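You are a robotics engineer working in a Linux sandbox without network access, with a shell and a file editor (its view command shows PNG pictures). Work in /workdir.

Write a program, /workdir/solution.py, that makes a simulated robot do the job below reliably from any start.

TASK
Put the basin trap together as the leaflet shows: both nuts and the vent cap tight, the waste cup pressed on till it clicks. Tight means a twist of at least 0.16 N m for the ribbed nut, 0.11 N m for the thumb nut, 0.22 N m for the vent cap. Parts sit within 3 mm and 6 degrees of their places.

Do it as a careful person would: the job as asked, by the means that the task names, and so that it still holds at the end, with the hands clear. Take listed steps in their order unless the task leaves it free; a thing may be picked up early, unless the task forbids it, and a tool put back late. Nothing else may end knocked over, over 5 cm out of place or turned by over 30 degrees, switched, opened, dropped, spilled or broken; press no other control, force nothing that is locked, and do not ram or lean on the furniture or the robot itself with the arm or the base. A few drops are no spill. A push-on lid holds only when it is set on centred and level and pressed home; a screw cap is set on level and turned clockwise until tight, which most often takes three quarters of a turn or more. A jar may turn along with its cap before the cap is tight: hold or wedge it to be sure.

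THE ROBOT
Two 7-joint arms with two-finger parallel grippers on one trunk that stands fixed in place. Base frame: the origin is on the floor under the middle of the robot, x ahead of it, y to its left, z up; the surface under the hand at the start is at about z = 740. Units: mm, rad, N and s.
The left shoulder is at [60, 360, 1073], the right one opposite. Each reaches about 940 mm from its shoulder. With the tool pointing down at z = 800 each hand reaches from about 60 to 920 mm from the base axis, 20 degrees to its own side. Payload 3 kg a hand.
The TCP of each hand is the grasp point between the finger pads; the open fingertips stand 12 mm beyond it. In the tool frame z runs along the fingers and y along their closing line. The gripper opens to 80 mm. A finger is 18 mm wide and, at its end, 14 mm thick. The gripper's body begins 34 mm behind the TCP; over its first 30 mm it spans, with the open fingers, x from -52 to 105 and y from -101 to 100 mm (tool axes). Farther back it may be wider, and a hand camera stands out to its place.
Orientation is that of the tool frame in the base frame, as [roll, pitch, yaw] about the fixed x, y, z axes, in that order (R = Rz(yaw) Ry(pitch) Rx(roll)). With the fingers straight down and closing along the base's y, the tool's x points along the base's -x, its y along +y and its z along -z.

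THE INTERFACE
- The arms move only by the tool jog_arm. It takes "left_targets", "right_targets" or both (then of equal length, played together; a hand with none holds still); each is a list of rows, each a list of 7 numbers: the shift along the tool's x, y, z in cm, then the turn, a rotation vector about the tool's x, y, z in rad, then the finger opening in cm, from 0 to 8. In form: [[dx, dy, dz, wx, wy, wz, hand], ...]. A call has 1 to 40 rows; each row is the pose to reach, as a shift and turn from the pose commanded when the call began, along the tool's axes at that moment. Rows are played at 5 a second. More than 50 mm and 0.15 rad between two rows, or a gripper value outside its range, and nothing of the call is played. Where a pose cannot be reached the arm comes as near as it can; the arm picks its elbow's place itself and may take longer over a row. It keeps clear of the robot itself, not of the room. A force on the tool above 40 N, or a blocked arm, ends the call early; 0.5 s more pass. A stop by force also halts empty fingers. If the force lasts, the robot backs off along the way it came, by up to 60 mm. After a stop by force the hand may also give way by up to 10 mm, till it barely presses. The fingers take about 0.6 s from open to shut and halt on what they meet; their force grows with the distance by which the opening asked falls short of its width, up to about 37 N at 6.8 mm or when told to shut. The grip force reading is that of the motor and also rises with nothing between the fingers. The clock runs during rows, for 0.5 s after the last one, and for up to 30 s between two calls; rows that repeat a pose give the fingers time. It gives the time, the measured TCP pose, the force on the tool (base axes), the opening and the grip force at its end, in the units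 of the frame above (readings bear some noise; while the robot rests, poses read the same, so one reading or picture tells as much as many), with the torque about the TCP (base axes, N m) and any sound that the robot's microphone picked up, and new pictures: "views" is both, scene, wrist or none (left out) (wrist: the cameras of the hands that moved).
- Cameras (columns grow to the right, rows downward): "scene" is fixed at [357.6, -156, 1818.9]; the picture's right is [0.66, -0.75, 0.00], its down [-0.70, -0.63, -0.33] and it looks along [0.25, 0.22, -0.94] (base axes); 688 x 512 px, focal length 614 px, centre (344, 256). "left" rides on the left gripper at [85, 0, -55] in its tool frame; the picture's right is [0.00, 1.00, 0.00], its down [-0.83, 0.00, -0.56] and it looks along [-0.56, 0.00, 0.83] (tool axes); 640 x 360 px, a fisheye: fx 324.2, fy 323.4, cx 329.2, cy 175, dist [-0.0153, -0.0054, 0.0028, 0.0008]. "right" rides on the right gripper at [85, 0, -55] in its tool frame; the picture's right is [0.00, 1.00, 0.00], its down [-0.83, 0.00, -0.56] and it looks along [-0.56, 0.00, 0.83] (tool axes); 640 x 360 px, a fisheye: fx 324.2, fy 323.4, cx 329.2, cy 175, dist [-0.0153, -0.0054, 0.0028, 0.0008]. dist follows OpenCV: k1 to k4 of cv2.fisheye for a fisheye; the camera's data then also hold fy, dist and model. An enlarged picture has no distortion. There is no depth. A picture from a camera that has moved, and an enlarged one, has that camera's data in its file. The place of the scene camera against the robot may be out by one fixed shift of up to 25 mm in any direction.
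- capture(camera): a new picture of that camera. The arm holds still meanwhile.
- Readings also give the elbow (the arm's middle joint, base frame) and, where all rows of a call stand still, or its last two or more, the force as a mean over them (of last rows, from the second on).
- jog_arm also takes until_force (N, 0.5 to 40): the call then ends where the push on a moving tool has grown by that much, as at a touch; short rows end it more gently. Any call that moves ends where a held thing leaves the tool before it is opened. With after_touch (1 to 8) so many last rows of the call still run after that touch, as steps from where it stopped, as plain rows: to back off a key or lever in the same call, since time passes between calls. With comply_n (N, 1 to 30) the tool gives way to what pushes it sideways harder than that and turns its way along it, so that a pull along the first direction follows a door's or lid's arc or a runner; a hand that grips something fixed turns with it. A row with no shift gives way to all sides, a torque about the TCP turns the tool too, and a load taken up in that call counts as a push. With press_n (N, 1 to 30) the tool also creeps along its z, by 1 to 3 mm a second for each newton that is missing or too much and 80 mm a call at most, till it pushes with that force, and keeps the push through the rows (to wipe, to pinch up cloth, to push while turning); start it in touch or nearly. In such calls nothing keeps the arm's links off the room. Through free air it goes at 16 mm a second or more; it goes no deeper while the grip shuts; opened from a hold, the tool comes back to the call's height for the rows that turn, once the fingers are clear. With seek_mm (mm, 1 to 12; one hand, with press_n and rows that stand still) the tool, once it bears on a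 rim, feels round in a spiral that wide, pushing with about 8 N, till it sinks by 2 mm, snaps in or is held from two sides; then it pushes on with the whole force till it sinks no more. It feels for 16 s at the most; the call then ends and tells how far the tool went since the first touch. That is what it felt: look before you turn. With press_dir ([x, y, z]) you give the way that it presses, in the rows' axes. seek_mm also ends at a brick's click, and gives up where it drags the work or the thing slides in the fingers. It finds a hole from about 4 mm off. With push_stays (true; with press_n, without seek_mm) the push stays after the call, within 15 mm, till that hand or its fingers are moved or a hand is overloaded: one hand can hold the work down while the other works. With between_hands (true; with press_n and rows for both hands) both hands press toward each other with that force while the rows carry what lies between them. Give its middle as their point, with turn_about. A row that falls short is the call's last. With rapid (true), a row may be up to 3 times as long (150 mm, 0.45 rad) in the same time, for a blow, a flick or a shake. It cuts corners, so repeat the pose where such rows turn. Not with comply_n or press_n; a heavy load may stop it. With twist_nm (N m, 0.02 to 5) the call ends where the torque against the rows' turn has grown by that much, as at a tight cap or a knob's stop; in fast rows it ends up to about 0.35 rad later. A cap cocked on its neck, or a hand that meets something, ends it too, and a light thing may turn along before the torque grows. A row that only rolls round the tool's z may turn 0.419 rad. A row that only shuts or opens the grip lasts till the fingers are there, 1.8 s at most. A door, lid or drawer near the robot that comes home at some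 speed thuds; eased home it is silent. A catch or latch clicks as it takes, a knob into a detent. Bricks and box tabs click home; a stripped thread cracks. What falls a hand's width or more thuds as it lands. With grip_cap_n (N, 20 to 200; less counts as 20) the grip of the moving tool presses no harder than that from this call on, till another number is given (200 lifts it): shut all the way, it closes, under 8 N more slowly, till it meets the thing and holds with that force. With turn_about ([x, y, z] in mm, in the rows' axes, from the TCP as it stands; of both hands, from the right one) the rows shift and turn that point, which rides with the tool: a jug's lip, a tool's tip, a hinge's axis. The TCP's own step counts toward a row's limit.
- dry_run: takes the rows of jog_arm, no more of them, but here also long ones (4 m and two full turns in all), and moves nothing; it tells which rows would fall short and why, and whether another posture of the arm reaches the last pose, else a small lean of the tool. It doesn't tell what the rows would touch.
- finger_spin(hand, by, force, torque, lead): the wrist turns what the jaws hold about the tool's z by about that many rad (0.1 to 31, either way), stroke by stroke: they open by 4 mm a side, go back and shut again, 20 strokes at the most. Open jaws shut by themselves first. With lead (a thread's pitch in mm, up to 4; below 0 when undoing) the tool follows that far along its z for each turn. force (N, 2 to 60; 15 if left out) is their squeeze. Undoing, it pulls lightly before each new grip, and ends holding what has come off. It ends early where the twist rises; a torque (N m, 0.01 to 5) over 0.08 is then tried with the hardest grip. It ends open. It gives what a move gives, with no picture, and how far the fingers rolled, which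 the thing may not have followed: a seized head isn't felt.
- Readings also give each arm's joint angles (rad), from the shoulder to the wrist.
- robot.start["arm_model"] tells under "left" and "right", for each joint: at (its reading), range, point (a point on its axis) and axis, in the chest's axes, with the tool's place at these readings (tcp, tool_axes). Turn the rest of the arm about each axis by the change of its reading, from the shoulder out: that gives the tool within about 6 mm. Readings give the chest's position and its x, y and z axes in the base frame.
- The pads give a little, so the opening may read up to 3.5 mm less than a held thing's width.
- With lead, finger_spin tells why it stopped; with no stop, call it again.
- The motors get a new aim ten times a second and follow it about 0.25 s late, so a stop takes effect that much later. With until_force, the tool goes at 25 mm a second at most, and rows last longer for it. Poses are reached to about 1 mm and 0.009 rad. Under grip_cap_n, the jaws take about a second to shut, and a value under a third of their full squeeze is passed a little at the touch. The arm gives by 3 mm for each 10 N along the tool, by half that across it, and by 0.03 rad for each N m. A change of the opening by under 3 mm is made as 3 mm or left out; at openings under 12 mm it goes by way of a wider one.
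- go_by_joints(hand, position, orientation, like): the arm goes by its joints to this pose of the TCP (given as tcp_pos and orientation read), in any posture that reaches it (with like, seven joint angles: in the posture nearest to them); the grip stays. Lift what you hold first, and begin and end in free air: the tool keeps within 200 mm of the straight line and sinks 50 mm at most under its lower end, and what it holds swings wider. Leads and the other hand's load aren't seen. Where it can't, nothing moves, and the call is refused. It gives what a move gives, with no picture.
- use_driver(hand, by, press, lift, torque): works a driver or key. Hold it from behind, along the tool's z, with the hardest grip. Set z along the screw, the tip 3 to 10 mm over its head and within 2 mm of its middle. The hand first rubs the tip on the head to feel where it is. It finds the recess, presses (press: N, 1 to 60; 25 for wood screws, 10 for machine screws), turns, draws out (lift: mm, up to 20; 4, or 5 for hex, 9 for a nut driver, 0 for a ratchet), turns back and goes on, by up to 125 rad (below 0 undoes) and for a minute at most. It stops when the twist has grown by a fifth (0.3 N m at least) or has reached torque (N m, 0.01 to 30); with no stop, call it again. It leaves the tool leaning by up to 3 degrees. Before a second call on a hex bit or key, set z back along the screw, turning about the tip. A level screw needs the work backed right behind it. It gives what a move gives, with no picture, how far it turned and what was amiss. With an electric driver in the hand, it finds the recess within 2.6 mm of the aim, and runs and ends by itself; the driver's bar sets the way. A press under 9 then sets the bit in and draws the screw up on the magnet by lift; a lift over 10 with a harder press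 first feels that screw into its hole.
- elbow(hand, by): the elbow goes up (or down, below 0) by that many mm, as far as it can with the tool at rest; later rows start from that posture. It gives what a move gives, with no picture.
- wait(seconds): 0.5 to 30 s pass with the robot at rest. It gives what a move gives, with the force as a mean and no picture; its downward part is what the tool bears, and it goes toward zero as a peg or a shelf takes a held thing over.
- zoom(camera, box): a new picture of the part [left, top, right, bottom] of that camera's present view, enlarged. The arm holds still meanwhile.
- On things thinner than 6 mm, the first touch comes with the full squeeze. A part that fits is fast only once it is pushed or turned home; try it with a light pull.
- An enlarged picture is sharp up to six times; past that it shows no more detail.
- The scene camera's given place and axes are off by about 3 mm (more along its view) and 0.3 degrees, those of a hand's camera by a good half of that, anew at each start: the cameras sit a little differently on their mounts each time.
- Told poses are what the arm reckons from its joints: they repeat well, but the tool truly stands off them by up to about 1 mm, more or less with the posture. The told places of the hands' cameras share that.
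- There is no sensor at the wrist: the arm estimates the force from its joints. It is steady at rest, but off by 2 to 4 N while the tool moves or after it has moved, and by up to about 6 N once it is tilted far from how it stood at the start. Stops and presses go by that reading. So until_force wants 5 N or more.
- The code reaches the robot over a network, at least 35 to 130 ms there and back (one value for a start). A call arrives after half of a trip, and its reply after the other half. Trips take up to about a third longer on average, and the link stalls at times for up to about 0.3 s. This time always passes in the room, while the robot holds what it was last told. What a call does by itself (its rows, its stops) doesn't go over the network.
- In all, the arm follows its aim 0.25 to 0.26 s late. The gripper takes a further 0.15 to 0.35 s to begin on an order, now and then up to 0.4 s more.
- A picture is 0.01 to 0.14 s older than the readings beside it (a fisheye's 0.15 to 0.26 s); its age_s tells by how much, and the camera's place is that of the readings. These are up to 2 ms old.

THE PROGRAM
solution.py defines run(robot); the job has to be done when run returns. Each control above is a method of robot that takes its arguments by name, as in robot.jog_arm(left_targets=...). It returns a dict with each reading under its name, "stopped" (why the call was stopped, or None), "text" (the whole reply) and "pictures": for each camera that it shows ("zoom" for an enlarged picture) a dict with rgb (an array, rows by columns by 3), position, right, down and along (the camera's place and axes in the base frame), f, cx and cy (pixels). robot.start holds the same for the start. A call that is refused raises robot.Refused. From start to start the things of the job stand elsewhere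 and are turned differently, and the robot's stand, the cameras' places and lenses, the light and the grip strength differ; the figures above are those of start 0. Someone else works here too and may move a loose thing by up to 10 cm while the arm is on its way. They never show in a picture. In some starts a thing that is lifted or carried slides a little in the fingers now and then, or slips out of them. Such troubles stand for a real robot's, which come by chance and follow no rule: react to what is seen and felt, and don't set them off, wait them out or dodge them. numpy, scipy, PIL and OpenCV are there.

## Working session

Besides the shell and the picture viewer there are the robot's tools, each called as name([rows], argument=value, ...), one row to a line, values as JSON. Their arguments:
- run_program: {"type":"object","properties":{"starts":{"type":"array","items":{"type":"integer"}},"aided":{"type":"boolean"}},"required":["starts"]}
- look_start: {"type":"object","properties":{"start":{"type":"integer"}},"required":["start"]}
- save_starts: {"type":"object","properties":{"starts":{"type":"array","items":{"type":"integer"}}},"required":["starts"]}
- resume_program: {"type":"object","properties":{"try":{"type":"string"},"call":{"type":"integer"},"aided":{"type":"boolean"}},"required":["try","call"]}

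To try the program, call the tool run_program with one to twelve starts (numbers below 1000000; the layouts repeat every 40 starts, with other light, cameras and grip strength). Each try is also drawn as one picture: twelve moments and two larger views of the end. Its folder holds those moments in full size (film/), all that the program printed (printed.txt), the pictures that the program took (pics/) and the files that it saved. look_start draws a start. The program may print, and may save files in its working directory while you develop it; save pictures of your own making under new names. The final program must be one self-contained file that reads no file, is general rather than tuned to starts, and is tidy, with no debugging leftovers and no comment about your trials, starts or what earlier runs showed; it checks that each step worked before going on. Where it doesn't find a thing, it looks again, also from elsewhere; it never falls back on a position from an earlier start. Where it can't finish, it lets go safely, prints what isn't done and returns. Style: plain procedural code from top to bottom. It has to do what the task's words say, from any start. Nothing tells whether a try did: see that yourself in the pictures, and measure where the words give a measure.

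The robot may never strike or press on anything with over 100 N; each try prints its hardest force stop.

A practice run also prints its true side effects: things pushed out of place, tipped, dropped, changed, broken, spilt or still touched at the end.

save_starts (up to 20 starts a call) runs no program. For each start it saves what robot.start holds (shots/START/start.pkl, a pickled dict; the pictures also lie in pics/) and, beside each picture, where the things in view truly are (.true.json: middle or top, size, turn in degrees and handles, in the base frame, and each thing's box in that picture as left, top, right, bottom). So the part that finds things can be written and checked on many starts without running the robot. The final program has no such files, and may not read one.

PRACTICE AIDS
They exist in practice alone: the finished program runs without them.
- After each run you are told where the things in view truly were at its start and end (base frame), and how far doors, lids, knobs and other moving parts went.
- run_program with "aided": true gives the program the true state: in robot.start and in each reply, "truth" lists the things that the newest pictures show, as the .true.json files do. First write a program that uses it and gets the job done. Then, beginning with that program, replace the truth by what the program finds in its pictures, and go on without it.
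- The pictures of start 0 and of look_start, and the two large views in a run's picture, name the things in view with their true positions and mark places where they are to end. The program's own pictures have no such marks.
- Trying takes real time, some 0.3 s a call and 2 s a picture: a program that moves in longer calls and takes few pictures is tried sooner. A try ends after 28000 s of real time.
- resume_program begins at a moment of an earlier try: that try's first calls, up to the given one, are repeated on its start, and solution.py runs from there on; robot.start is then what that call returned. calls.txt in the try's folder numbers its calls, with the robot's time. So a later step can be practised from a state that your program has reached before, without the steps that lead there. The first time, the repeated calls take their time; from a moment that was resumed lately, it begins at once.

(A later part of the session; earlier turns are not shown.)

```bash
cd /workdir; cat src/50_reach.py src/60_look.py src/65_search.py
```

```text
# ---------------------------------------------------------------- reach and clearance

def chain(hand, joints):
    """For rows of joint angles: the points and the directions of the joints' axes, and the tool's place and axes."""
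    model = ARMS[hand]['model']
    spin, shift = np.tile(np.eye(3), (len(joints), 1, 1)), np.zeros((len(joints), 3))
    points, directions = [], []
    for k in range(7):
        points.append(spin @ model['point'][k] + shift)
        directions.append(spin @ model['axis'][k])
        spin = turn(directions[k] * (joints[:, k] - model['at'][k])[:, None]) @ spin
        shift = points[k] - spin @ model['point'][k]
    return np.stack(points, 1), np.stack(directions, 1), spin @ model['tcp'] + shift, spin @ model['tool_axes'].T


def solve_joints(hand, ats, axes, joints):
    """Joint angles for tool poses, sought from the given ones, and how far each set stays from the joints' ends."""
    low, high = ARMS[hand]['model']['range'].T
    for damping in np.geomspace(100, 3, 30):
        points, directions, at, frames = chain(hand, joints)
        miss = np.c_[ats - at, 300 * Rotation.from_matrix(axes @ frames.transpose(0, 2, 1)).as_rotvec()]
        rates = np.concatenate([np.cross(directions, at[:, None] - points), 300 * directions], 2)
        step = rates @ np.linalg.solve(rates.transpose(0, 2, 1) @ rates + damping ** 2 * np.eye(6), miss[..., None])
        joints = np.clip(joints + np.clip(step[..., 0], -0.4, 0.4), low, high)
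    leeway = np.minimum(joints - low, high - joints).min(1)
    return joints, np.where(np.linalg.norm(miss, axis=1) < 0.5, leeway, -1)


def box_skin(x, y, z, step):
    """Points on the faces of a box."""
    sides = [np.linspace(a, b, int(np.ceil((b - a) / step)) + 1) for a, b in (x, y, z)]
    grid = np.stack(np.meshgrid(*sides), -1).reshape(-1, 3)
    return grid[((grid == grid.min(0)) | (grid == grid.max(0))).any(1)]


# The gripper's body, its camera and the last two links in the tool frame, and the lower half of a ball.
HAND = np.vstack([*[box_skin((-x, x), (-101, 101), (z, z), 11)
                    for x, z in zip(np.linspace(21, 30, 6), np.linspace(-33, -100, 6))],
                  box_skin((-52, -26), (-17, 17), (-90, -49), 12), box_skin((26, 76), (-14, 14), (-95, -60), 14),
                  [88, 0, -57] + box_skin((-13, 13), (-13, 13), (-13, 13), 9) @ turn([0, 0.59, 0]),
                  box_skin((-33, 33), (44, 92), (-157, -106), 16), box_skin((-12, 12), (-101, -44), (-150, -106), 16),
                  *[circle(45 if z > -160 else 49, z, 24) for z in range(-106, -300, -24)]])
BALL = np.vstack([circle(np.sin(a), -np.cos(a), int(3 + 22 * np.sin(a))) for a in np.arange(0.1, 1.6, 0.28)])
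# The forearm as balls: how far back from the wrist, how far toward the robot's middle, and the radius.
FOREARM = np.array([(0, -5, 58), (0, 40, 56), (0, 80, 56), (50, 85, 46), (95, 80, 40), (140, 70, 40), (190, 50, 46),
                    (240, 20, 58), (290, 0, 62), (340, 0, 64), (390, 0, 70)])
# The angle of the elbow at which the arm is longest.
STRAIGHT = 0.48


def tool_points(opening, holds=None):
    """Points all over the hand, its fingers and what they hold, in the tool frame."""
    gap = opening / 2
    finger = np.vstack([box_skin((-9, 9), (gap, gap + 15), (-12, 12), 5),
                        box_skin((-11, 11), (gap + 5, gap + 28), (-34, -22), 8)])
    load = [hull_points(holds['name'], holds['foot'], holds['axis'])] if holds else []
    return np.vstack([HAND, finger, finger * [1, -1, 1], *load])


def arm_points(hand, joints, tool):
    """Points all over the tool and under the forearm, for rows of joint angles."""
    points, directions, at, axes = chain(hand, joints)
    sign = np.sign(ARMS[hand]['shoulder'][1])
    middles = points[:, 4:5] + sign * FOREARM[:, :2] @ (directions[:, 4:6] * [[1], [-1]])
    balls = middles[:, :, None] + FOREARM[:, 2, None, None] * BALL
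    return np.concatenate([at[:, None] + tool @ axes.transpose(0, 2, 1), balls.reshape(len(joints), -1, 3)], 1)


def within_reach(hand, ats, axes):
    """Places of the tool, drawn in where the arm would be fully stretched, and how many mm it is short of that."""
    model = ARMS[hand]['model']
    shoulder, elbow, wrist = model['point'][[0, 3, 5]]
    offset, pointing = model['tool_axes'] @ (model['tcp'] - wrist), axes[..., 2]
    line = ats - offset[2] * pointing - shoulder
    line -= np.hypot(*offset[:2]) * unit(line - pointing * (line * pointing).sum(-1, keepdims=True))
    spare = np.linalg.norm(elbow - shoulder) + np.linalg.norm(wrist - elbow) - np.linalg.norm(line, axis=-1)
    return ats + unit(line * [1, 1, 0]) * 1.1 * np.minimum(spare - 3, 0)[..., None], spare


def elbow_up(hand, ats, axes):
    """The arm's usual posture for tool poses, and how far it stays from the joints' ends."""
    model = ARMS[hand]['model']
    roll = model['axis'][6] @ model['tool_axes'][2]
    seeds = np.tile([0, 0.5, 0, 1.7, 0, 0.94, 0], (len(ats), 1))
    seeds[:, 0] = bearing(hand, ats) * model['axis'][0][2]
    seeds[:, 6] = (bearing(hand, ats) - heading(hand, ats, axes)) * roll
    return solve_joints(hand, within_reach(hand, ats, axes)[0], axes, seeds)


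def cells_of(points):
    """The rows and columns of the grid that lie under these points."""
    cells = np.clip(np.round((points[..., :2] - GRID[0, 0]) / CELL), 0, np.array(GRID.shape[:2]) - 1).astype(np.int32)
    return cells[..., 0], cells[..., 1]


def heights(parts, skip=()):
    """The height of the fixtures and of these parts at each cell."""
    solids = [placed(name, box_corners(*block)) for name in FIXTURES if name not in skip for block in BLOCKS[name]]
    for name, (foot, axis) in parts.items():
        rims = hull_points(name, foot, axis).reshape(-1, 20, 3)
        solids += [] if name in skip else list(np.concatenate([rims, np.roll(rims, 1, 0)], 1))
    field = np.full(GRID.shape[:2], TABLE, np.float32)
    for points in sorted(solids, key=lambda solid: solid[:, 2].max()):
        cv2.fillConvexPoly(field, cv2.convexHull(np.stack(cells_of(points)[::-1], 1)), float(points[:, 2].max()))
    return field


def widened(field, margin):
    size = 2 * round(margin / CELL) + 1
    return cv2.dilate(field, cv2.getStructuringElement(cv2.MORPH_ELLIPSE, (size, size)))


def room(points, field, floor):
    """How many mm, up to 21, each set of points keeps from all that stands out of the floor; -1 if it meets something."""
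    cells, kept = cells_of(points), np.full(len(points), -1.0)
    for margin in (0, 3, 6, 9, 15, 21):
        tops = widened(field, margin)[cells]
        kept[(points[..., 2] >= np.where(tops > floor + 0.5, tops + min(margin, 9), floor)).all(1)] = margin
    return kept


def share_in_view(hand, ats, axes, points, field):
    """For each of these tool poses, the share of the points that the hand's camera sees over what stands about."""
    eyes = ats + axes @ ARMS[hand]['lens']['position']
    rays = points + (eyes[:, None, None] - points) * np.linspace(0.08, 0.8, 16)[:, None, None]
    return (rays[..., 2] > field[cells_of(rays)]).all(1).mean(1)


def ease(hand, ats, axes, tool, field, floor, least_spare=4.0):
    """How well the arm stands at each of these tool poses; below 0 it can't, or it comes too near something."""
    (joints, leeway), spare = elbow_up(hand, ats, axes), within_reach(hand, ats, axes)[1]
    kept = room(arm_points(hand, joints, tool), field, floor)
    twist = np.abs(heading(hand, ats, axes) - easy_yaw(hand, ats))
    merit = 10 + np.sqrt(np.clip(kept, 0, 15)) * 2 + np.sqrt(np.clip(spare, 0, 64)) - 0.4 * twist ** 2
    return np.where((kept >= 3) & (spare > least_spare) & (leeway > 0.03) & (twist < 2.55), merit, -1)


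Pose = namedtuple('Pose', 'hand at axes ease')


def easiest(poses):
    """The easiest of these poses; None if the arm can take none of them."""
    return max((pose for pose in poses if pose.ease >= 0), key=lambda pose: pose.ease, default=None)


def poses_over(hand, at, tool, field, floor, least_spare, aside=0.0):
    """The choices of holding the tool straight down at a place, or so far from it along the tool's y, all round."""
    frames = np.array([tool_axes(easy_yaw(hand, at) + yaw) for yaw in np.linspace(-2.2, 2.2, 23)])
    ats = at + aside * frames[..., 1]
    return [Pose(hand, *choice) for choice in zip(ats, frames, ease(hand, ats, frames, tool, field, floor, least_spare))]


def resting_pose(hand):
    shoulder = ARMS[hand]['shoulder']
    return shoulder + [290, 70 * np.sign(shoulder[1]), 50], tool_axes(0)


def go_by_joints(robot, hand, at, axes, joints):
    """Takes a hand to a pose in the posture nearest to these joint angles. Tells whether the robot found a way."""
    position, orientation = (at - ARMS[hand]['bias']).tolist(), Rotation.from_matrix(axes).as_euler('xyz').tolist()
    try:
        note(robot.go_by_joints(hand=hand, position=position, orientation=orientation, like=joints.tolist()))
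    except robot.Refused:
        return False
    return True


def raise_elbow(robot, hand):
    """The elbow drifts sideways as the wrist turns. This brings it back up, where it is clear of the room."""
    joints = ARMS[hand]['joints']
    shoulder, elbow, wrist = chain(hand, joints[None])[0][0, [0, 3, 5]]
    drift = angle_between(unit(np.cross(wrist - shoulder, elbow - shoulder)), unit(np.cross(wrist - shoulder, UP)))
    if drift > 0.3 and joints[3] > STRAIGHT:
        note(robot.elbow(hand=hand, by=200))


def bend_elbow(robot, hand):
    """An arm that is stretched past straight doesn't find back by itself. This bends it and draws the hand in a little."""
    arm = ARMS[hand]
    if arm['joints'][3] < STRAIGHT:
        at, seed = arm['at'] + 25 * unit(arm['shoulder'] - arm['at']) + UP * 10, arm['joints'].copy()
        seed[3] = 2 * STRAIGHT
        go_by_joints(robot, hand, at, arm['axes'], solve_joints(hand, at[None], arm['axes'][None], seed[None])[0][0])


def park(robot, hand):
    """Takes a hand up and to its own side, with the arm in its usual posture."""
    at, axes = resting_pose(hand)
    joints = elbow_up(hand, at[None], axes[None])[0][0]
    if np.linalg.norm(ARMS[hand]['at'] - at) > 70:
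        pass_over(robot, hand, at, axes)
        if np.abs(ARMS[hand]['joints'] - joints).max() > 0.25:
            go_by_joints(robot, hand, at, axes, joints)


def travel(robot, hand, at, axes, opening=None):
    """Takes a hand to a pose, with the other one out of the way."""
    for other in ARMS:
        if other != hand and 'steadies' not in ARMS[other]:
            park(robot, other)
    pass_over(robot, hand, at, axes, opening)


def pass_over(robot, hand, at, axes, opening=None):
    """Takes a hand to a pose, or as near as it reaches, along a path that rises over whatever stands between.

    A part is carried no higher than need be."""
    arm = ARMS[hand]
    poses = [(arm['at'], arm['axes'])] + poses_between(hand, (arm['at'], arm['axes']), (at, axes), 25)
    ats, frames = (np.array(column) for column in zip(*poses))
    if arm['holds']:
        ats[1:-1, 2] = ats[:, 2].min()
    tool = np.vstack([tool_points(width, arm['holds']) for width in {arm['width'], opening or arm['width']}])
    points = arm_points(hand, elbow_up(hand, ats, frames)[0], tool)
    levels = ats[:, 2] + np.maximum(widened(heights(PARTS), 27)[cells_of(points)] + 15 - points[..., 2], 0).max(1)
    index = np.arange(len(levels))
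    levels = (levels - 36 * np.maximum(np.abs(index[:, None] - index) - 1, 0)).max(1)
    ats[:, 2] = np.minimum(np.maximum.accumulate(levels), np.maximum.accumulate(levels[::-1])[::-1])
    path = list(zip(within_reach(hand, ats, frames)[0], frames))
    at = within_reach(hand, at, axes)[0]
    stopped = ats[0, 2] > arm['at'][2] + 2 and move(robot, hand, *path[0])
    arm['opening'] = arm['opening'] if opening is None else opening
    path = [(arm['at'], arm['axes']), *path[1:]]
    rows = [pose for start, end in zip(path, path[1:]) for pose in poses_between(hand, start, end, 45)] + path[-1:]
    stopped = stopped or follow(robot, hand, rows + poses_between(hand, path[-1], (at, axes), 15) + [(at, axes)] * 3)
    if stopped:
        bend_elbow(robot, hand)
        raise Trouble(f'the {hand} hand did not get through: {stopped}')
    raise_elbow(robot, hand)


# ---------------------------------------------------------------- looking over the table

def look_at(robot, spots):
    """Wide views of these spots of the table, each by the hand on its side."""
    views = []
    for x, y in sorted(spots, key=lambda spot: (spot[1] < 0, spot)):
        hand = 'right' if y < 0 else 'left'
        arm = ARMS[hand]
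        offset = np.array([max(x - 50, 340), np.clip(y, -560, 600)]) - arm['shoulder'][:2]
        at = np.r_[arm['shoulder'][:2] + offset * min(1, 700 / np.linalg.norm(offset)), 1100]
        travel(robot, hand, at, tool_axes(0, np.arctan2(x - at[0] + 60, 450) - 0.59), 80)
        picture = robot.capture(camera=hand)['pictures'][hand]
        arm.setdefault('table tint', table_tint(picture['rgb']))
        picture = dict(picture, position=picture['position'] + arm['axes'] @ arm['lens_shift'] + arm['bias'])
        views.append(as_view(picture, arm['at'], arm['axes'], arm['width']))
    return views


def table_spots(rows, columns):
    """Spots of the table, given from the trap."""
    middle = FIXTURES['trap'][0]
    return [(middle[0] + x, middle[1] + y) for x in rows for y in columns]


def note_parts(views):
    """Brings the places of the loose parts up to date with what these views show. Those that have moved are in doubt."""
    for view in views:
        hide_fixtures(view)
    shown = from_above(views, COLOURS, TABLE) > 0.85
    names = [name for name in STEPS if name not in MOUNTED and (name not in PARTS or shown[cells_of(PARTS[name][0])])]
    found = find_parts(views, names)
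    for name in names:
        if name in PARTS and (name not in found or np.linalg.norm(found[name][0] - PARTS[name][0]) > 12):
            LAST_SEEN[name] = (found.get(name) or PARTS[name])[0]
        if name in found and (name in LAST_SEEN or name not in PARTS):
            PARTS[name] = found[name][:2]


def survey(robot):
    """Finds the trap, the board, the leaflet and the parts."""
    views = []
    for spots in ([(x, y) for x in (550, 770) for y in (-170, 170)],
                  [(x, y) for x in (430, 660, 900) for y in (-330, 0, 330)]):
        views += look_at(robot, spots)
        middle, yaw, fit = find_fixture(views, 'trap', True)
        if fit > 0.35:
            break
    else:
        raise Trouble('the trap is not to be seen')
    FIXTURES['trap'] = middle, yaw
    distance = np.linalg.norm(GRID - middle[:2], axis=-1)
    for rows, columns in (((-90, 130), (-400, 450)), ((-170, 40, 250), (-300, 0, 300, 560))):
        views += look_at(robot, table_spots(rows, columns))
        FIXTURES['trap'] = find_fixture(views, 'trap', distance < 40)[:2]
        FIXTURES['board'] = find_fixture(views, 'board', distance > 150)[:2]
        FIXTURES['leaflet'] = find_fixture(views, 'leaflet', (GRID[..., 0] > middle[0] + 120) & (distance < 550))[:2]
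        note_parts(views)
        LAST_SEEN.clear()
        if all(name in PARTS for name in STEPS):
            break
    BARE[:] = from_above(views, ['table'], TABLE) > 0.6
    for name in STEPS:
        if name not in PARTS:
            LAST_SEEN[name] = middle
    PARTS['inlet'], PARTS['vent'] = ((rim, UP) for rim in placed('trap', [(0, 45, 125), (0, -45, 145)]))


def calibrate(robot, hand):
    """Finds how a hand's camera sits on its mount, by looking at one thing from three sides."""
    arm = ARMS[hand]
    for name in sorted(PARTS, key=lambda name: (name in STEPS, np.linalg.norm(PARTS[name][0] - arm['shoulder']))):
        foot = PARTS[name][0]
        at = foot + UP * (HEIGHT[name] + 55)
        frames = np.array([tool_axes(easy_yaw(hand, at) + yaw) for yaw in (1.7, 0, -1.7)])
        if name in RINGS or ease(hand, np.tile(at, (3, 1)), frames, tool_points(80), heights(PARTS), TABLE).min() < 0:
            continue
        sights = []
        for axes in frames:
            travel(robot, hand, at, axes, 80)
            sights.append((arm['axes'], measure(robot, hand, name, foot, sideways=9, depth=7, above=-10)))
        rows = np.vstack([np.c_[np.eye(2), -axes[:2, :2]] for axes, fit in sights])
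        seen = np.array([fit.foot for axes, fit in sights])
        answer = np.linalg.lstsq(rows, seen[:, :2].ravel(), rcond=None)[0]
        if min(fit.share for axes, fit in sights) > 0.7 and np.abs(rows @ answer - seen[:, :2].ravel()).max() < 0.7:
            arm['lens_shift'] = np.r_[answer[2:], seen[:, 2].mean() - foot[2]]
            return
    raise Trouble(f'the {hand} camera could not be set right')


def viewpoints(name, foot, axis=UP):
    """The easiest pose of each hand over a place from which it sees a part there, the easier one first."""
    at, field = middle_of(name, foot, axis), heights(PARTS)
    at[2] = max(hull_points(name, foot, axis)[:, 2].max() + 45, widened(field, 30)[cells_of(at)] - 15)
    poses = [easiest(poses_over(hand, at, tool_points(80), field, TABLE, -20)) for hand in ARMS]
    return {pose.hand: pose for pose in sorted(filter(None, poses), key=lambda pose: -pose.ease)}


def measure_necks(robot):
    """Measures the necks with each hand that gets over them, and makes the hands agree on where they are."""
    measured = []
    for hand, arm in ARMS.items():
        for neck in sorted(('inlet', 'vent'), key=lambda neck: neck not in measured):
            pose = viewpoints(neck, PARTS[neck][0]).get(hand)
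            if not pose or (neck in measured and arm['bias'].any()):
                continue
            travel(robot, hand, pose.at, pose.axes, 80)
            fit = measure(robot, hand, neck, PARTS[neck][0], sideways=9, depth=2)
            if fit.share < 0.7:
                raise Trouble(f'the {TITLE[neck]} is not where it seemed to be')
            off = (fit.foot - PARTS[neck][0]) * [1, 1, 0]
            if neck in measured:
                arm.update(bias=-off, at=arm['at'] - off, aim=arm['aim'] - off)
            else:
                PARTS[neck] = PARTS[neck][0] + off, UP
                measured.append(neck)
    if len(measured) < 2:
        raise Trouble('the trap is out of reach')
    middle, across = (PARTS['inlet'][0] + PARTS['vent'][0]) / 2, PARTS['inlet'][0] - PARTS['vent'][0]
    FIXTURES['trap'] = np.r_[middle[:2], TABLE], np.arctan2(-across[0], across[1])


# ---------------------------------------------------------------- looking for a part that has gone astray

def forget(name):
    """Notes that a part isn't where it was thought to be, and gives the trouble to raise."""
    foot, axis = PARTS.pop(name)
    LAST_SEEN[name] = middle_of(name, foot, axis)
    return Trouble(f'the {TITLE[name]} is not where it should be')


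def examine(robot, hand, name, guesses):
    """The fit that a close picture bears out best, starting from these guesses at a part's foot and axis; None if none."""
    picture = close_up(robot, hand, np.vstack([hull_points(name, *guess) for guess in guesses]), 12)
    fits = [fit_part(picture, name, foot, axis, 8, 5, tilt, -99, stack_under(name, foot))
            for foot, axis in guesses for tilt in ((0, 0.3) if level(axis) else (0.3,))]
    for fit in sorted(fits, key=lambda fit: -fit.support):
        if (fit.share > 0.72 and hull_points(name, fit.foot, fit.axis)[:, 2].min() > TABLE - 5
                and colour_share(picture, ARMS[hand]['table tint'], name, fit) > 0.35):
            return fit


def found(name, fit):
    foot, axis = fit.foot, fit.axis
    if name in RINGS and axis[2] < 0:
        foot, axis = foot + axis * HEIGHT[name], -axis
    PARTS[name] = foot, axis
    LAST_SEEN.pop(name)


def find_on_neck(robot, name):
    """Looks for a part on its neck, from where it belongs up to where it may have caught."""
    step = STEPS[name]
    rim = PARTS[step.neck][0]
    guesses = [(rim + UP * z, UP) for z in np.arange(step.home, max(step.set_on, step.home) + 12, 8)]
    if name in RINGS:
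        for towards in np.radians(np.arange(0, 360, 45)):
            axis = leaning(0.45, towards)
            guesses.append((rim + UP * (step.set_on - 5) + 2 * axis * [1, 1, 0], axis))
    for pose in viewpoints(name, rim + UP * step.set_on).values():
        travel(robot, pose.hand, pose.at, pose.axes, 80)
        fit = examine(robot, pose.hand, name, guesses)
        if fit:
            return fit


def best_view(name, foot, axis):
    """The pose from which a hand sees most of a loose part, from as near as may be; None if no hand gets over it."""
    points, field, poses = hull_points(name, foot, axis), heights(PARTS), []
    for hand in ARMS:
        for rise in (45, 85, 125, 165):
            at = np.r_[middle_of(name, foot, axis)[:2], points[:, 2].max() + rise]
            for pose in (pose for pose in poses_over(hand, at, tool_points(80), field, TABLE, -20) if pose.ease >= 0):
                share = share_in_view(hand, pose.at[None], pose.axes[None], points, field)[0]
                poses.append(pose._replace(ease=pose.ease + 30 * share + (165 - rise) / 10))
    return easiest(poses)


def find_on_table(robot, name, spots):
    """Looks for a part, standing or fallen, in wide views of these spots, and then closely where it seems to be."""
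    views = look_at(robot, spots)
    note_parts(views)
    PARTS.pop(name, None)
    for poses in likely_poses(views, name)[:3]:
        guesses = [(foot, axis) for k, (foot, axis, fit) in enumerate(poses) if k < 3 or level(axis)]
        guesses += [(foot + axis * HEIGHT[name], -axis) for foot, axis in guesses if not level(axis)]
        pose = best_view(name, *guesses[0])
        if pose:
            travel(robot, pose.hand, pose.at, pose.axes, 80)
            fit = examine(robot, pose.hand, name, guesses)
            if fit:
                middle = middle_of(name, fit.foot, fit.axis)
                rests = laid(name, np.r_[middle[:2], ground(middle)], fit.axis)
                return fit._replace(foot=rests) if abs(rests[2] - fit.foot[2]) < 3 else fit


def search(robot, name):
    """Looks for a part where it was last seen, then all over the table, each time from other places."""
    x, y = place = LAST_SEEN[name][:2]
    shift = CHANCE.uniform(-70, 70, 2)
    PARTS.pop(name, None)
    at_neck = np.linalg.norm(place - PARTS[STEPS[name].neck][0][:2]) < 60 and all(n in MOUNTED for n in steps_before(name))
    fit = (at_neck and find_on_neck(robot, name)
           or find_on_table(robot, name, [(x - 70, y - 70), (x - 70, y + 70), (x + 110, y)])
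           or find_on_table(robot, name, table_spots(shift[0] + [-120, 110], shift[1] + [-500, -170, 170, 500])))
    if not fit:
        raise Trouble(f'the {TITLE[name]} is not to be seen')
    found(name, fit)
```

```bash
cd /workdir; cat src/70_take.py
```

```text
# ---------------------------------------------------------------- taking and putting down

LEANS = np.linspace(-1.5, 0.8, 24)


def wall_span(name):
    """From where to where, as radii, a pair of flat pads holds a ring's wall."""
    return np.sqrt(BORE[name] ** 2 - 64), RADIUS[name]


def grip_width(name, axis, closing):
    """How wide a part, or a ring's wall, is between pads that close along this line."""
    if name in RINGS or upright(axis):
        return GRIP[name][1]
    skew = abs(axis @ closing)
    square = np.sqrt(1.0001 - skew ** 2)
    return min(2 * RADIUS[name] * square + HEIGHT[name] * skew, (2 * RADIUS[name] + 24 * skew) / square)


def open_for(name, axis=UP, closing=None):
    """How far the jaws stand open to go round a part or a ring's wall."""
    if name in RINGS:
        return np.ptp(wall_span(name)) + (9 if upright(axis) else 14)
    return min(grip_width(name, axis, closing) + (15 if upright(axis) else 22), 80)


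def on_neck(name, foot):
    rim = PARTS[STEPS[name].neck][0]
    return np.linalg.norm((foot - rim)[:2]) < 25 and foot[2] > rim[2] - 45


def neck_and_parts(name):
    """The neck of a part and all parts that go on it."""
    return [STEPS[name].neck] + [other for other in STEPS if STEPS[other].neck == STEPS[name].neck]


def grip_place(name, foot, axis, axes, aside=0.0, lift=0.0):
    """Where the tool holds a part when it has these axes.

    A tilted ring is taken at the higher of two sides; where it has caught on a neck, the fingertips stay over that."""
    pointing, closing = axes[:, 2], axes[:, 1]
    lowest, caught = FINGERTIP * -pointing[2] + 9 * np.hypot(*pointing[:2]), on_neck(name, foot)
    if name in RINGS:
        side = closing if upright(axis) or closing[:2] @ axis[:2] < 0 else -closing
        foot = foot + unit(side - axis * (side @ axis)) * np.mean(wall_span(name))
    if upright(axis):
        return foot + axis * GRIP[name][0] + UP * (lowest + lift) + (aside * axes[:, 0] - 4 * pointing) * [1, 1, 0]
    if name in RINGS:
        at = foot - pointing * (GRIP[name][0] + FINGERTIP)
        return at + UP * caught * max(PARTS[STEPS[name].neck][0][2] + STEPS[name].set_on + 2.5 + lowest - at[2], 0)
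    at, z = foot + axis * WAIST[name] - 3 * pointing, hull_points(name, foot, axis)[:, 2]
    return np.r_[at[:2], max(at[2], z.min() + 1.5 + lift + lowest, z.max() - 30)]


def grips(hand, name, foot, axis, parts, leans, shift=(0, 0), skew=0.0):
    """The choices of gripping a part that lies among these other parts: so many mm aside and higher than is best,
    and so far askew of a part that has fallen over."""
    yaws = easy_yaw(hand, foot) + np.linspace(-2.5, 2.5, 51 if len(leans) == 1 else 31)
    if on_its_side(axis) and (name not in RINGS or on_neck(name, foot)):
        yaws = np.arctan2(axis[1], axis[0]) + np.array([0, np.pi]) + np.pi / 2 * (name in RINGS) + skew
    frames = np.array([tool_axes(yaw, lean) for lean in leans for yaw in yaws])
    if grip_width(name, axis, frames[0][:, 1]) > 70:
        return []
    if name in RINGS and not upright(axis) and not on_neck(name, foot):
        frames = np.vstack([swing(UP, unit(axis * share + UP * (1 - share))) @ frames for share in np.linspace(0, 1, 5)])
    ats = np.array([grip_place(name, foot, axis, axes, *shift) for axes in frames])
    field, floor = heights(parts, [name]), min(ground(foot), hull_points(name, foot, axis)[:, 2].min() + 3)
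    if on_neck(name, foot):
        field, floor = heights(parts, neck_and_parts(name)), TABLE
        field[field < PARTS[STEPS[name].neck][0][2] + 1] = TABLE
    merits = ease(hand, ats, frames, tool_points(open_for(name, axis, frames[0][:, 1]) + 4), field, floor)
    merits -= 6 * (1 - share_in_view(hand, ats + UP * 30, frames, hull_points(name, foot, axis)[::7], field))
    if name in RINGS:
        merits -= 15 * (1 + frames[..., 2] @ axis)
    else:
        merits -= 4 * np.abs(frames[:, 2, 0]) + min(np.abs(shift).sum() / 2, 3)
    behind = ((hull_points(name, foot, axis) - ats[:, None]) @ frames)[..., 2].min(1) < 2.5 - PALM
    return [Pose(hand, *choice) for choice in zip(ats[~behind], frames[~behind], merits[~behind])]


def any_grips(name, without=()):
    """All grips that the hands can get on a part where it lies, if some others were not there; the easiest come last."""
    (foot, axis), parts = PARTS[name], {other: pose for other, pose in PARTS.items() if other not in without}
    few = (-0.6, -0.4, -0.2, 0, 0.2, 0.4)
    if on_neck(name, foot):
        ways = [([0], (0, 0))]
    elif name in RINGS:
        ways = [(few, (0, 0))]
    elif upright(axis):
        ways = [(LEANS, (0, 0)), *[(few, (aside, 4)) for aside in (-4, 0, 4)]]
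    else:
        ways = [(LEANS, (0, 0)), *[([0], (0, 12))] * (RADIUS[name] > 15)]
        ways += [(few, (0, 0), skew) for skew in np.radians(range(-75, 91, 15)) if skew and on_its_side(axis)]
    choices = [grip for hand in ARMS for way in ways for grip in grips(hand, name, foot, axis, parts, *way)]
    return sorted((grip for grip in choices if grip.ease >= 0), key=lambda grip: grip.ease)


def over_neck(hand, name, parts, side=1):
    """The choices of holding a part where it is set on. A ring is held at this side of it, tipped at first and then level.

    An arm is stretched to its last few millimetres only where the other one would be, too."""
    rim, field = PARTS[STEPS[name].neck][0], heights(parts, neck_and_parts(name))
    at = rim + UP * (STEPS[name].set_on + GRIP[name][0] + FINGERTIP + 8 * (name in RINGS))
    spare = min(max(within_reach(each, at, tool_axes(0))[1] for each in ARMS) - 6, 7)
    if name not in RINGS:
        return poses_over(hand, at, tool_points(open_for(name)), field, rim[2], spare)
    aside = side * np.mean(wall_span(name))
    poses = poses_over(hand, at, tool_points(40), field, rim[2], spare, aside)
    frames = np.array([pose.axes for pose in poses]) @ turn([-side * HOOK[name], 0, 0])
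    tipped = ease(hand, at + aside * frames[..., 1], frames, tool_points(40), field, rim[2], spare)
    return [pose._replace(ease=min(pose.ease, other)) for pose, other in zip(poses, tipped)]


def straight_grip(name, foot, axis, parts):
    """The easiest grip from straight above by a hand that also gets to the part's neck, if the part can be set on so."""
    options = []
    for hand in ARMS:
        there = easiest(over_neck(hand, name, parts))
        if there and (upright(axis) or name in RINGS):
            options += [grip._replace(ease=min(grip.ease, there.ease) + 0.3 * max(grip.ease, there.ease))
                        for grip in grips(hand, name, foot, axis, parts, [0]) if grip.ease >= 0]
    return easiest(options)


def hold_of(name, foot, axis, at, axes):
    """How a part would sit in the tool. The pads turn a ring's wall square to them."""
    holds = {'name': name, 'foot': (foot - at) @ axes, 'axis': axis @ axes, 'width': grip_width(name, axis, axes[:, 1])}
    if name in RINGS and not upright(axis):
        holds['foot'] = np.array([0, np.copysign(np.mean(wall_span(name)), holds['foot'][1]), FINGERTIP + GRIP[name][0]])
        holds['axis'] = unit(holds['axis'] * [1, 0, 1] - 0.05 * UP)
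    return holds


def aim_at(robot, name, grip):
    """Looks at a part from over a grip, and gives the grip as it suits the part's true place."""
    foot, axis = PARTS[name]
    fit = measure(robot, grip.hand, name, foot, axis, sideways=9, depth=1.5, tilt=0 if level(axis) else 0.2, above=-99)
    if fit.share < 0.62:
        raise forget(name)
    yaw = turn(UP * (np.arctan2(*fit.axis[1::-1]) - np.arctan2(*axis[1::-1])) * on_its_side(axis))
    middle, eye = middle_of(name, foot, axis), hand_camera(grip.hand)['position']
    sight = middle_of(name, fit.foot, fit.axis) - eye
    seen = eye + sight * (middle[2] - eye[2]) / sight[2]
    PARTS[name] = seen + yaw @ (foot - middle), yaw @ axis
    return grip._replace(at=seen + yaw @ (grip.at - middle), axes=yaw @ grip.axes)


def take(robot, name, grip):
    """Grips a part and lifts it."""
    hand, arm, axis = grip.hand, ARMS[grip.hand], PARTS[name][1]
    over = max(hull_points(name, *PARTS[name])[:, 2].max() + FINGERTIP + 18 - grip.at[2], 25)
    opening = open_for(name, axis, grip.axes[:, 1])
    travel(robot, hand, grip.at + UP * over, grip.axes, opening)
    _, at, axes, _ = aim_at(robot, name, grip)
    move(robot, hand, at + UP * (over - 12), axes, rest=1)
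    if name in RINGS:
        stopped = move(robot, hand, at - UP * 5, axes, step=4, until_force=5)
        touched = arm['at'][2] + GRIP[name][0] - at[2] if stopped else 0
        at = at + UP * touched
        clear = touched < 3.5 and not move(robot, hand, at, axes, rest=2)
    else:
        move(robot, hand, at, axes, step=5, rest=2, until_force=8)
        clear = arm['at'][2] < at[2] + 2.5
    if clear:
        move(robot, hand, at, axes, 0, rest=4, grip_cap_n=20 if name in RINGS else 200)
    gripped = abs(arm['width'] - GRIP[name][1]) < 2.6 if name in RINGS or upright(axis) else arm['width'] > 4
    if not (clear and gripped):
        move(robot, hand, opening=opening, rest=3)
        move(robot, hand, at + UP * over, axes, step=8)
        raise forget(name)
    arm['holds'] = dict(hold_of(name, *PARTS.pop(name), arm['at'], arm['axes']), width=arm['width'])
    if move(robot, hand, at + UP * 25, axes, step=8, until_force=15 if on_neck(name, at) else None):
        LAST_SEEN[name] = at
        let_go(robot, hand, over)
        raise Trouble(f'the {TITLE[name]} is stuck')


def check_load(robot, hand):
    """Measures how a part sits in the fingers."""
    arm, holds = ARMS[hand], ARMS[hand]['holds']
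    for reach, tilt in ((3, 0.12), (10, 0.5)):
        fit = measure(robot, hand, holds['name'], *load_pose(hand), sideways=reach, depth=reach, tilt=tilt)
        if fit.share > 0.65:
            holds.update(foot=(fit.foot - arm['at']) @ arm['axes'], axis=fit.axis @ arm['axes'])
            return
    raise Trouble(f"the {TITLE[holds['name']]} is not to be made out in the fingers")


def loosen(robot, hand):
    """Opens the jaws from a thin ring by only as much as frees it, and rubs it off the finger inside it, where it may cling.

    On a neck the hand goes from side to side for that, on the table down."""
    arm = ARMS[hand]
    at, axes, foot = arm['aim'], arm['axes'], load_pose(hand)[0]
    name, arm['holds'] = arm['holds']['name'], None
    move(robot, hand, at, axes, GRIP[name][1] + 3.6, rest=6)
    if on_neck(name, foot):
        follow(robot, hand, [(at + axes[:, 0] * 1.3 * side, axes) for side in (1, 1, -1, -1, 1, 1, -1, -1, 0)])
    else:
        move(robot, hand, at - UP * 6, axes, step=2, until_force=6)


def let_go(robot, hand, rise):
    """Opens the jaws a little and draws the hand up by so many mm. A finger inside the gasket keeps off the cup's stud."""
    arm, holds = ARMS[hand], ARMS[hand]['holds']
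    at, axes, name = arm['at'], arm['axes'], holds and holds['name']
    if HOOK.get(name):
        loosen(robot, hand)
    arm['holds'] = None
    move(robot, hand, at, axes, RELEASE.get(name, arm['width'] + 13), rest=6)
    if name == 'gasket':
        at = at - axes[:, 1] * np.sign(holds['foot'][1])
        move(robot, hand, at, axes)
    move(robot, hand, at + UP * rise, axes, step=8)


def free_spots(name, near):
    """Places on the bare table with room for a part and the fingers round it; the nearest and handiest come first."""
    table = cv2.morphologyEx(BARE.astype(np.uint8), cv2.MORPH_CLOSE, np.ones((25, 25), np.uint8)) > 0
    free = table & (heights(PARTS, [name]) <= TABLE)
    room_round = cv2.distanceTransform(np.pad(free, 1).astype(np.uint8), cv2.DIST_L2, 3)[1:-1:10, 1:-1:10] * CELL
    wide = room_round > RADIUS[name] + 40
    spots, rim = GRID[::10, ::10][wide], PARTS[STEPS[name].neck][0]
    cost = (np.linalg.norm(spots - near[:2], axis=1) + 2 * np.linalg.norm(spots - rim[:2] + [150, 0], axis=1)
            - 3 * np.minimum(room_round[wide], 110))
    return [np.r_[spot, TABLE] for spot in spots[np.argsort(cost)]]


def landing(holds, lean):
    """For a held part that is put down at this lean: the height of the tool over the table, and how badly it turns out."""
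    name, axes = holds['name'], tool_axes(0, lean)
    part = (hull_points(name, holds['foot'], holds['axis']) @ axes[2]).min()
    height = max(-part, FINGERTIP * np.cos(lean) + 9 * abs(np.sin(lean)) + 1, 6 - (HAND @ axes[2]).min())
    tilt = round(np.degrees(tilt_of(axes @ holds['axis'])))
    rests = RESTS[name][np.clip([tilt, tilt - 8, tilt + 8], 0, 180)]
    return height, 30 * rests.max() + 12 * abs(np.radians(tilt) - rests[0]) + 1.5 * (height + part) + abs(lean)


def stand(hand, holds, spot, lean):
    """The best pose at this lean in which a hand puts a part on a spot.

    A part that stays on its side is laid with its top toward the robot, where the hand can lean furthest over it."""
    frames = np.array([tool_axes(easy_yaw(hand, spot) + yaw, lean) for yaw in np.linspace(-2.4, 2.4, 17)])
    ats = spot + UP * landing(holds, lean)[0] - frames @ middle_of(holds['name'], holds['foot'], holds['axis']) * [1, 1, 0]
    merits = ease(hand, ats + UP, frames, tool_points(holds['width'] + 15, holds), heights(PARTS, [holds['name']]), TABLE)
    merits += (merits >= 0) * 8 * (1 - (frames @ holds['axis'])[:, 0])
    return easiest(Pose(hand, *choice) for choice in zip(ats, frames, merits))


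def put_down(robot, down):
    """Puts the part that a hand holds on the table."""
    arm, name = ARMS[down.hand], ARMS[down.hand]['holds']['name']
    travel(robot, down.hand, down.at + UP * 20, down.axes)
    move(robot, down.hand, down.at - UP * 5, down.axes, step=4, until_force=6)
    foot, axis = load_pose(down.hand)
    let_go(robot, down.hand, max(hull_points(name, foot, axis)[:, 2].max() + 30 - arm['at'][2], 25))
    PARTS[name] = np.r_[foot[:2], TABLE], UP
    if tilt_of(axis) > 0.3:
        LAST_SEEN[name] = middle_of(name, foot, axis)


def push_leaflet(robot, place):
    """Makes room at a place just before the leaflet: slides the nearer end of it back a little, but only once."""
    middle, yaw = FIXTURES['leaflet']
    x, y, _ = (place - middle) @ turn(UP * yaw)
    if 'leaflet' in PUSHED or x < -230 or abs(y) > 280:
        return False
    ways = [(placed('leaflet', [-118, np.copysign(end, y), 40]), tool_axes(yaw + skew, lean))
            for end in (190, 170) for skew in (-0.5, 0, 0.5) for lean in (0.2, 0.35, 0.5)]
    (ats, frames), push, poses = (np.array(column) for column in zip(*ways)), turn(UP * yaw) @ [78, 0, 0], []
    for hand in ARMS:
        before = ease(hand, ats, frames, tool_points(0), heights(PARTS), TABLE)
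        after = ease(hand, ats + push, frames, tool_points(0), heights(PARTS, ['leaflet']), TABLE)
        poses += [Pose(hand, *choice) for choice in zip(ats, frames, np.minimum(before, after))]
    pose = easiest(poses)
    if not pose:
        return False
    travel(robot, pose.hand, pose.at, pose.axes, 0)
    PUSHED.append('leaflet')
    move(robot, pose.hand, pose.at + push, pose.axes, step=4, until_force=12)
    move(robot, pose.hand, pose.at, pose.axes, step=10)
    views = look_at(robot, placed('leaflet', [(-96, -170, 0), (-96, 170, 0)])[:, :2].tolist())
    FIXTURES['leaflet'] = find_fixture(views, 'leaflet', np.linalg.norm(GRID - middle[:2], axis=-1) < 60)[:2]
    return True


def ways_to_bring(name):
    """Grips on a part, each with a lean at which to put it down, and what that costs; the cheapest come first."""
    best = {(grip.hand, *np.round(PARTS[name][1] @ grip.axes, 2)): grip for grip in any_grips(name)}
    ways = []
    for grip in best.values():
        holds = hold_of(name, *PARTS[name], grip.at, grip.axes)
        askew = abs(holds['axis'][1])
        leans = LEANS if askew < 0.1 else [-np.arcsin(grip.axes[2, 0])]
        for cost, lean in sorted((landing(holds, lean)[1], lean) for lean in leans)[:2]:
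            ways.append((cost + 8 * askew - grip.ease / 2, grip, holds, lean))
    return sorted(ways, key=lambda way: way[0])


def cost_of_next_round(name, spot, axis):
    """How badly the next round turns out at best, for a part that is let go on this spot with this axis."""
    axis = leaning(RESTS[name][round(np.degrees(tilt_of(axis)))], np.arctan2(axis[1], axis[0]))
    if name in RINGS or not on_its_side(axis):
        return 0
    foot = laid(name, spot, axis)
    choices = [grip for hand in ARMS for grip in grips(hand, name, foot, axis, PARTS, LEANS[::2]) if grip.ease >= 0]
    holds = [hold_of(name, foot, axis, grip.at, grip.axes) for grip in choices]
    return min((landing(hold, lean)[1] for hold in holds for lean in LEANS[::3]), default=80)


def bring(robot, name, later):
    """Puts a part more upright if it has fallen, and on a spot where it can be taken from straight above,
    also once the parts stand as in later. Tells whether a way to do so was found."""
    ways, plans = ways_to_bring(name), []
    handy = (spot for spot in free_spots(name, PARTS[name][0])[:60] if straight_grip(name, spot, UP, later))
    spots = [spot for _, spot in zip(range(8), handy)] if ways else []
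    for cost, grip, holds, lean in ways[:60]:
        for k, spot in enumerate(spots):
            down = stand(grip.hand, holds, spot, lean)
            if down:
                more = cost_of_next_round(name, spot, down.axes @ holds['axis'])
                plans.append((cost + k - down.ease / 2 + more / 2, grip, spot, lean, down))
        if len(plans) > (0 if upright(PARTS[name][1]) else 60):
            break
    if plans:
        cost, grip, spot, lean, down = min(plans, key=lambda plan: plan[0])
        take(robot, name, grip)
        put_down(robot, stand(grip.hand, ARMS[grip.hand]['holds'], spot, lean) or down)
    return bool(plans)


def make_room(robot, name):
    """Moves what keeps the hands from a part: a neighbour, or else the leaflet. Tells whether it did."""
    foot = PARTS[name][0]
    gaps = {other: np.linalg.norm(PARTS[other][0] - foot) for other in STEPS
            if other in PARTS and other not in (name, *MOUNTED)}
    near = sorted((other for other in gaps if gaps[other] < 140), key=gaps.get)
    for k, other in enumerate(near):
        if any_grips(name, near[:k + 1]) and bring(robot, other, PARTS):
            return True
    return push_leaflet(robot, foot)


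def fetch(robot, name):
    """Takes a part so that it can be set on; one that has fallen or stands badly is first put right. Gives the hand."""
    for _ in range(7):
        if name in LAST_SEEN:
            search(robot, name)
        grip = straight_grip(name, *PARTS[name], PARTS)
        if grip:
            take(robot, name, grip)
            return grip.hand
        if not (bring(robot, name, PARTS) or make_room(robot, name)):
            LAST_SEEN[name] = middle_of(name, *PARTS[name])
            break
    raise Trouble(f'no hand gets at the {TITLE[name]}')


def clear_away(robot):
    """Puts whatever a hand still holds on the table."""
    for hand, arm in ARMS.items():
        if arm['holds']:
            lean = min(LEANS, key=lambda lean: landing(arm['holds'], lean)[1])
            downs = (stand(hand, arm['holds'], spot, lean) for spot in free_spots(arm['holds']['name'], arm['at'])[:60])
            down = next(filter(None, downs), None)
            if not down:
                raise Trouble(f"there is no room to put the {TITLE[arm['holds']['name']]} down")
            put_down(robot, down)
```

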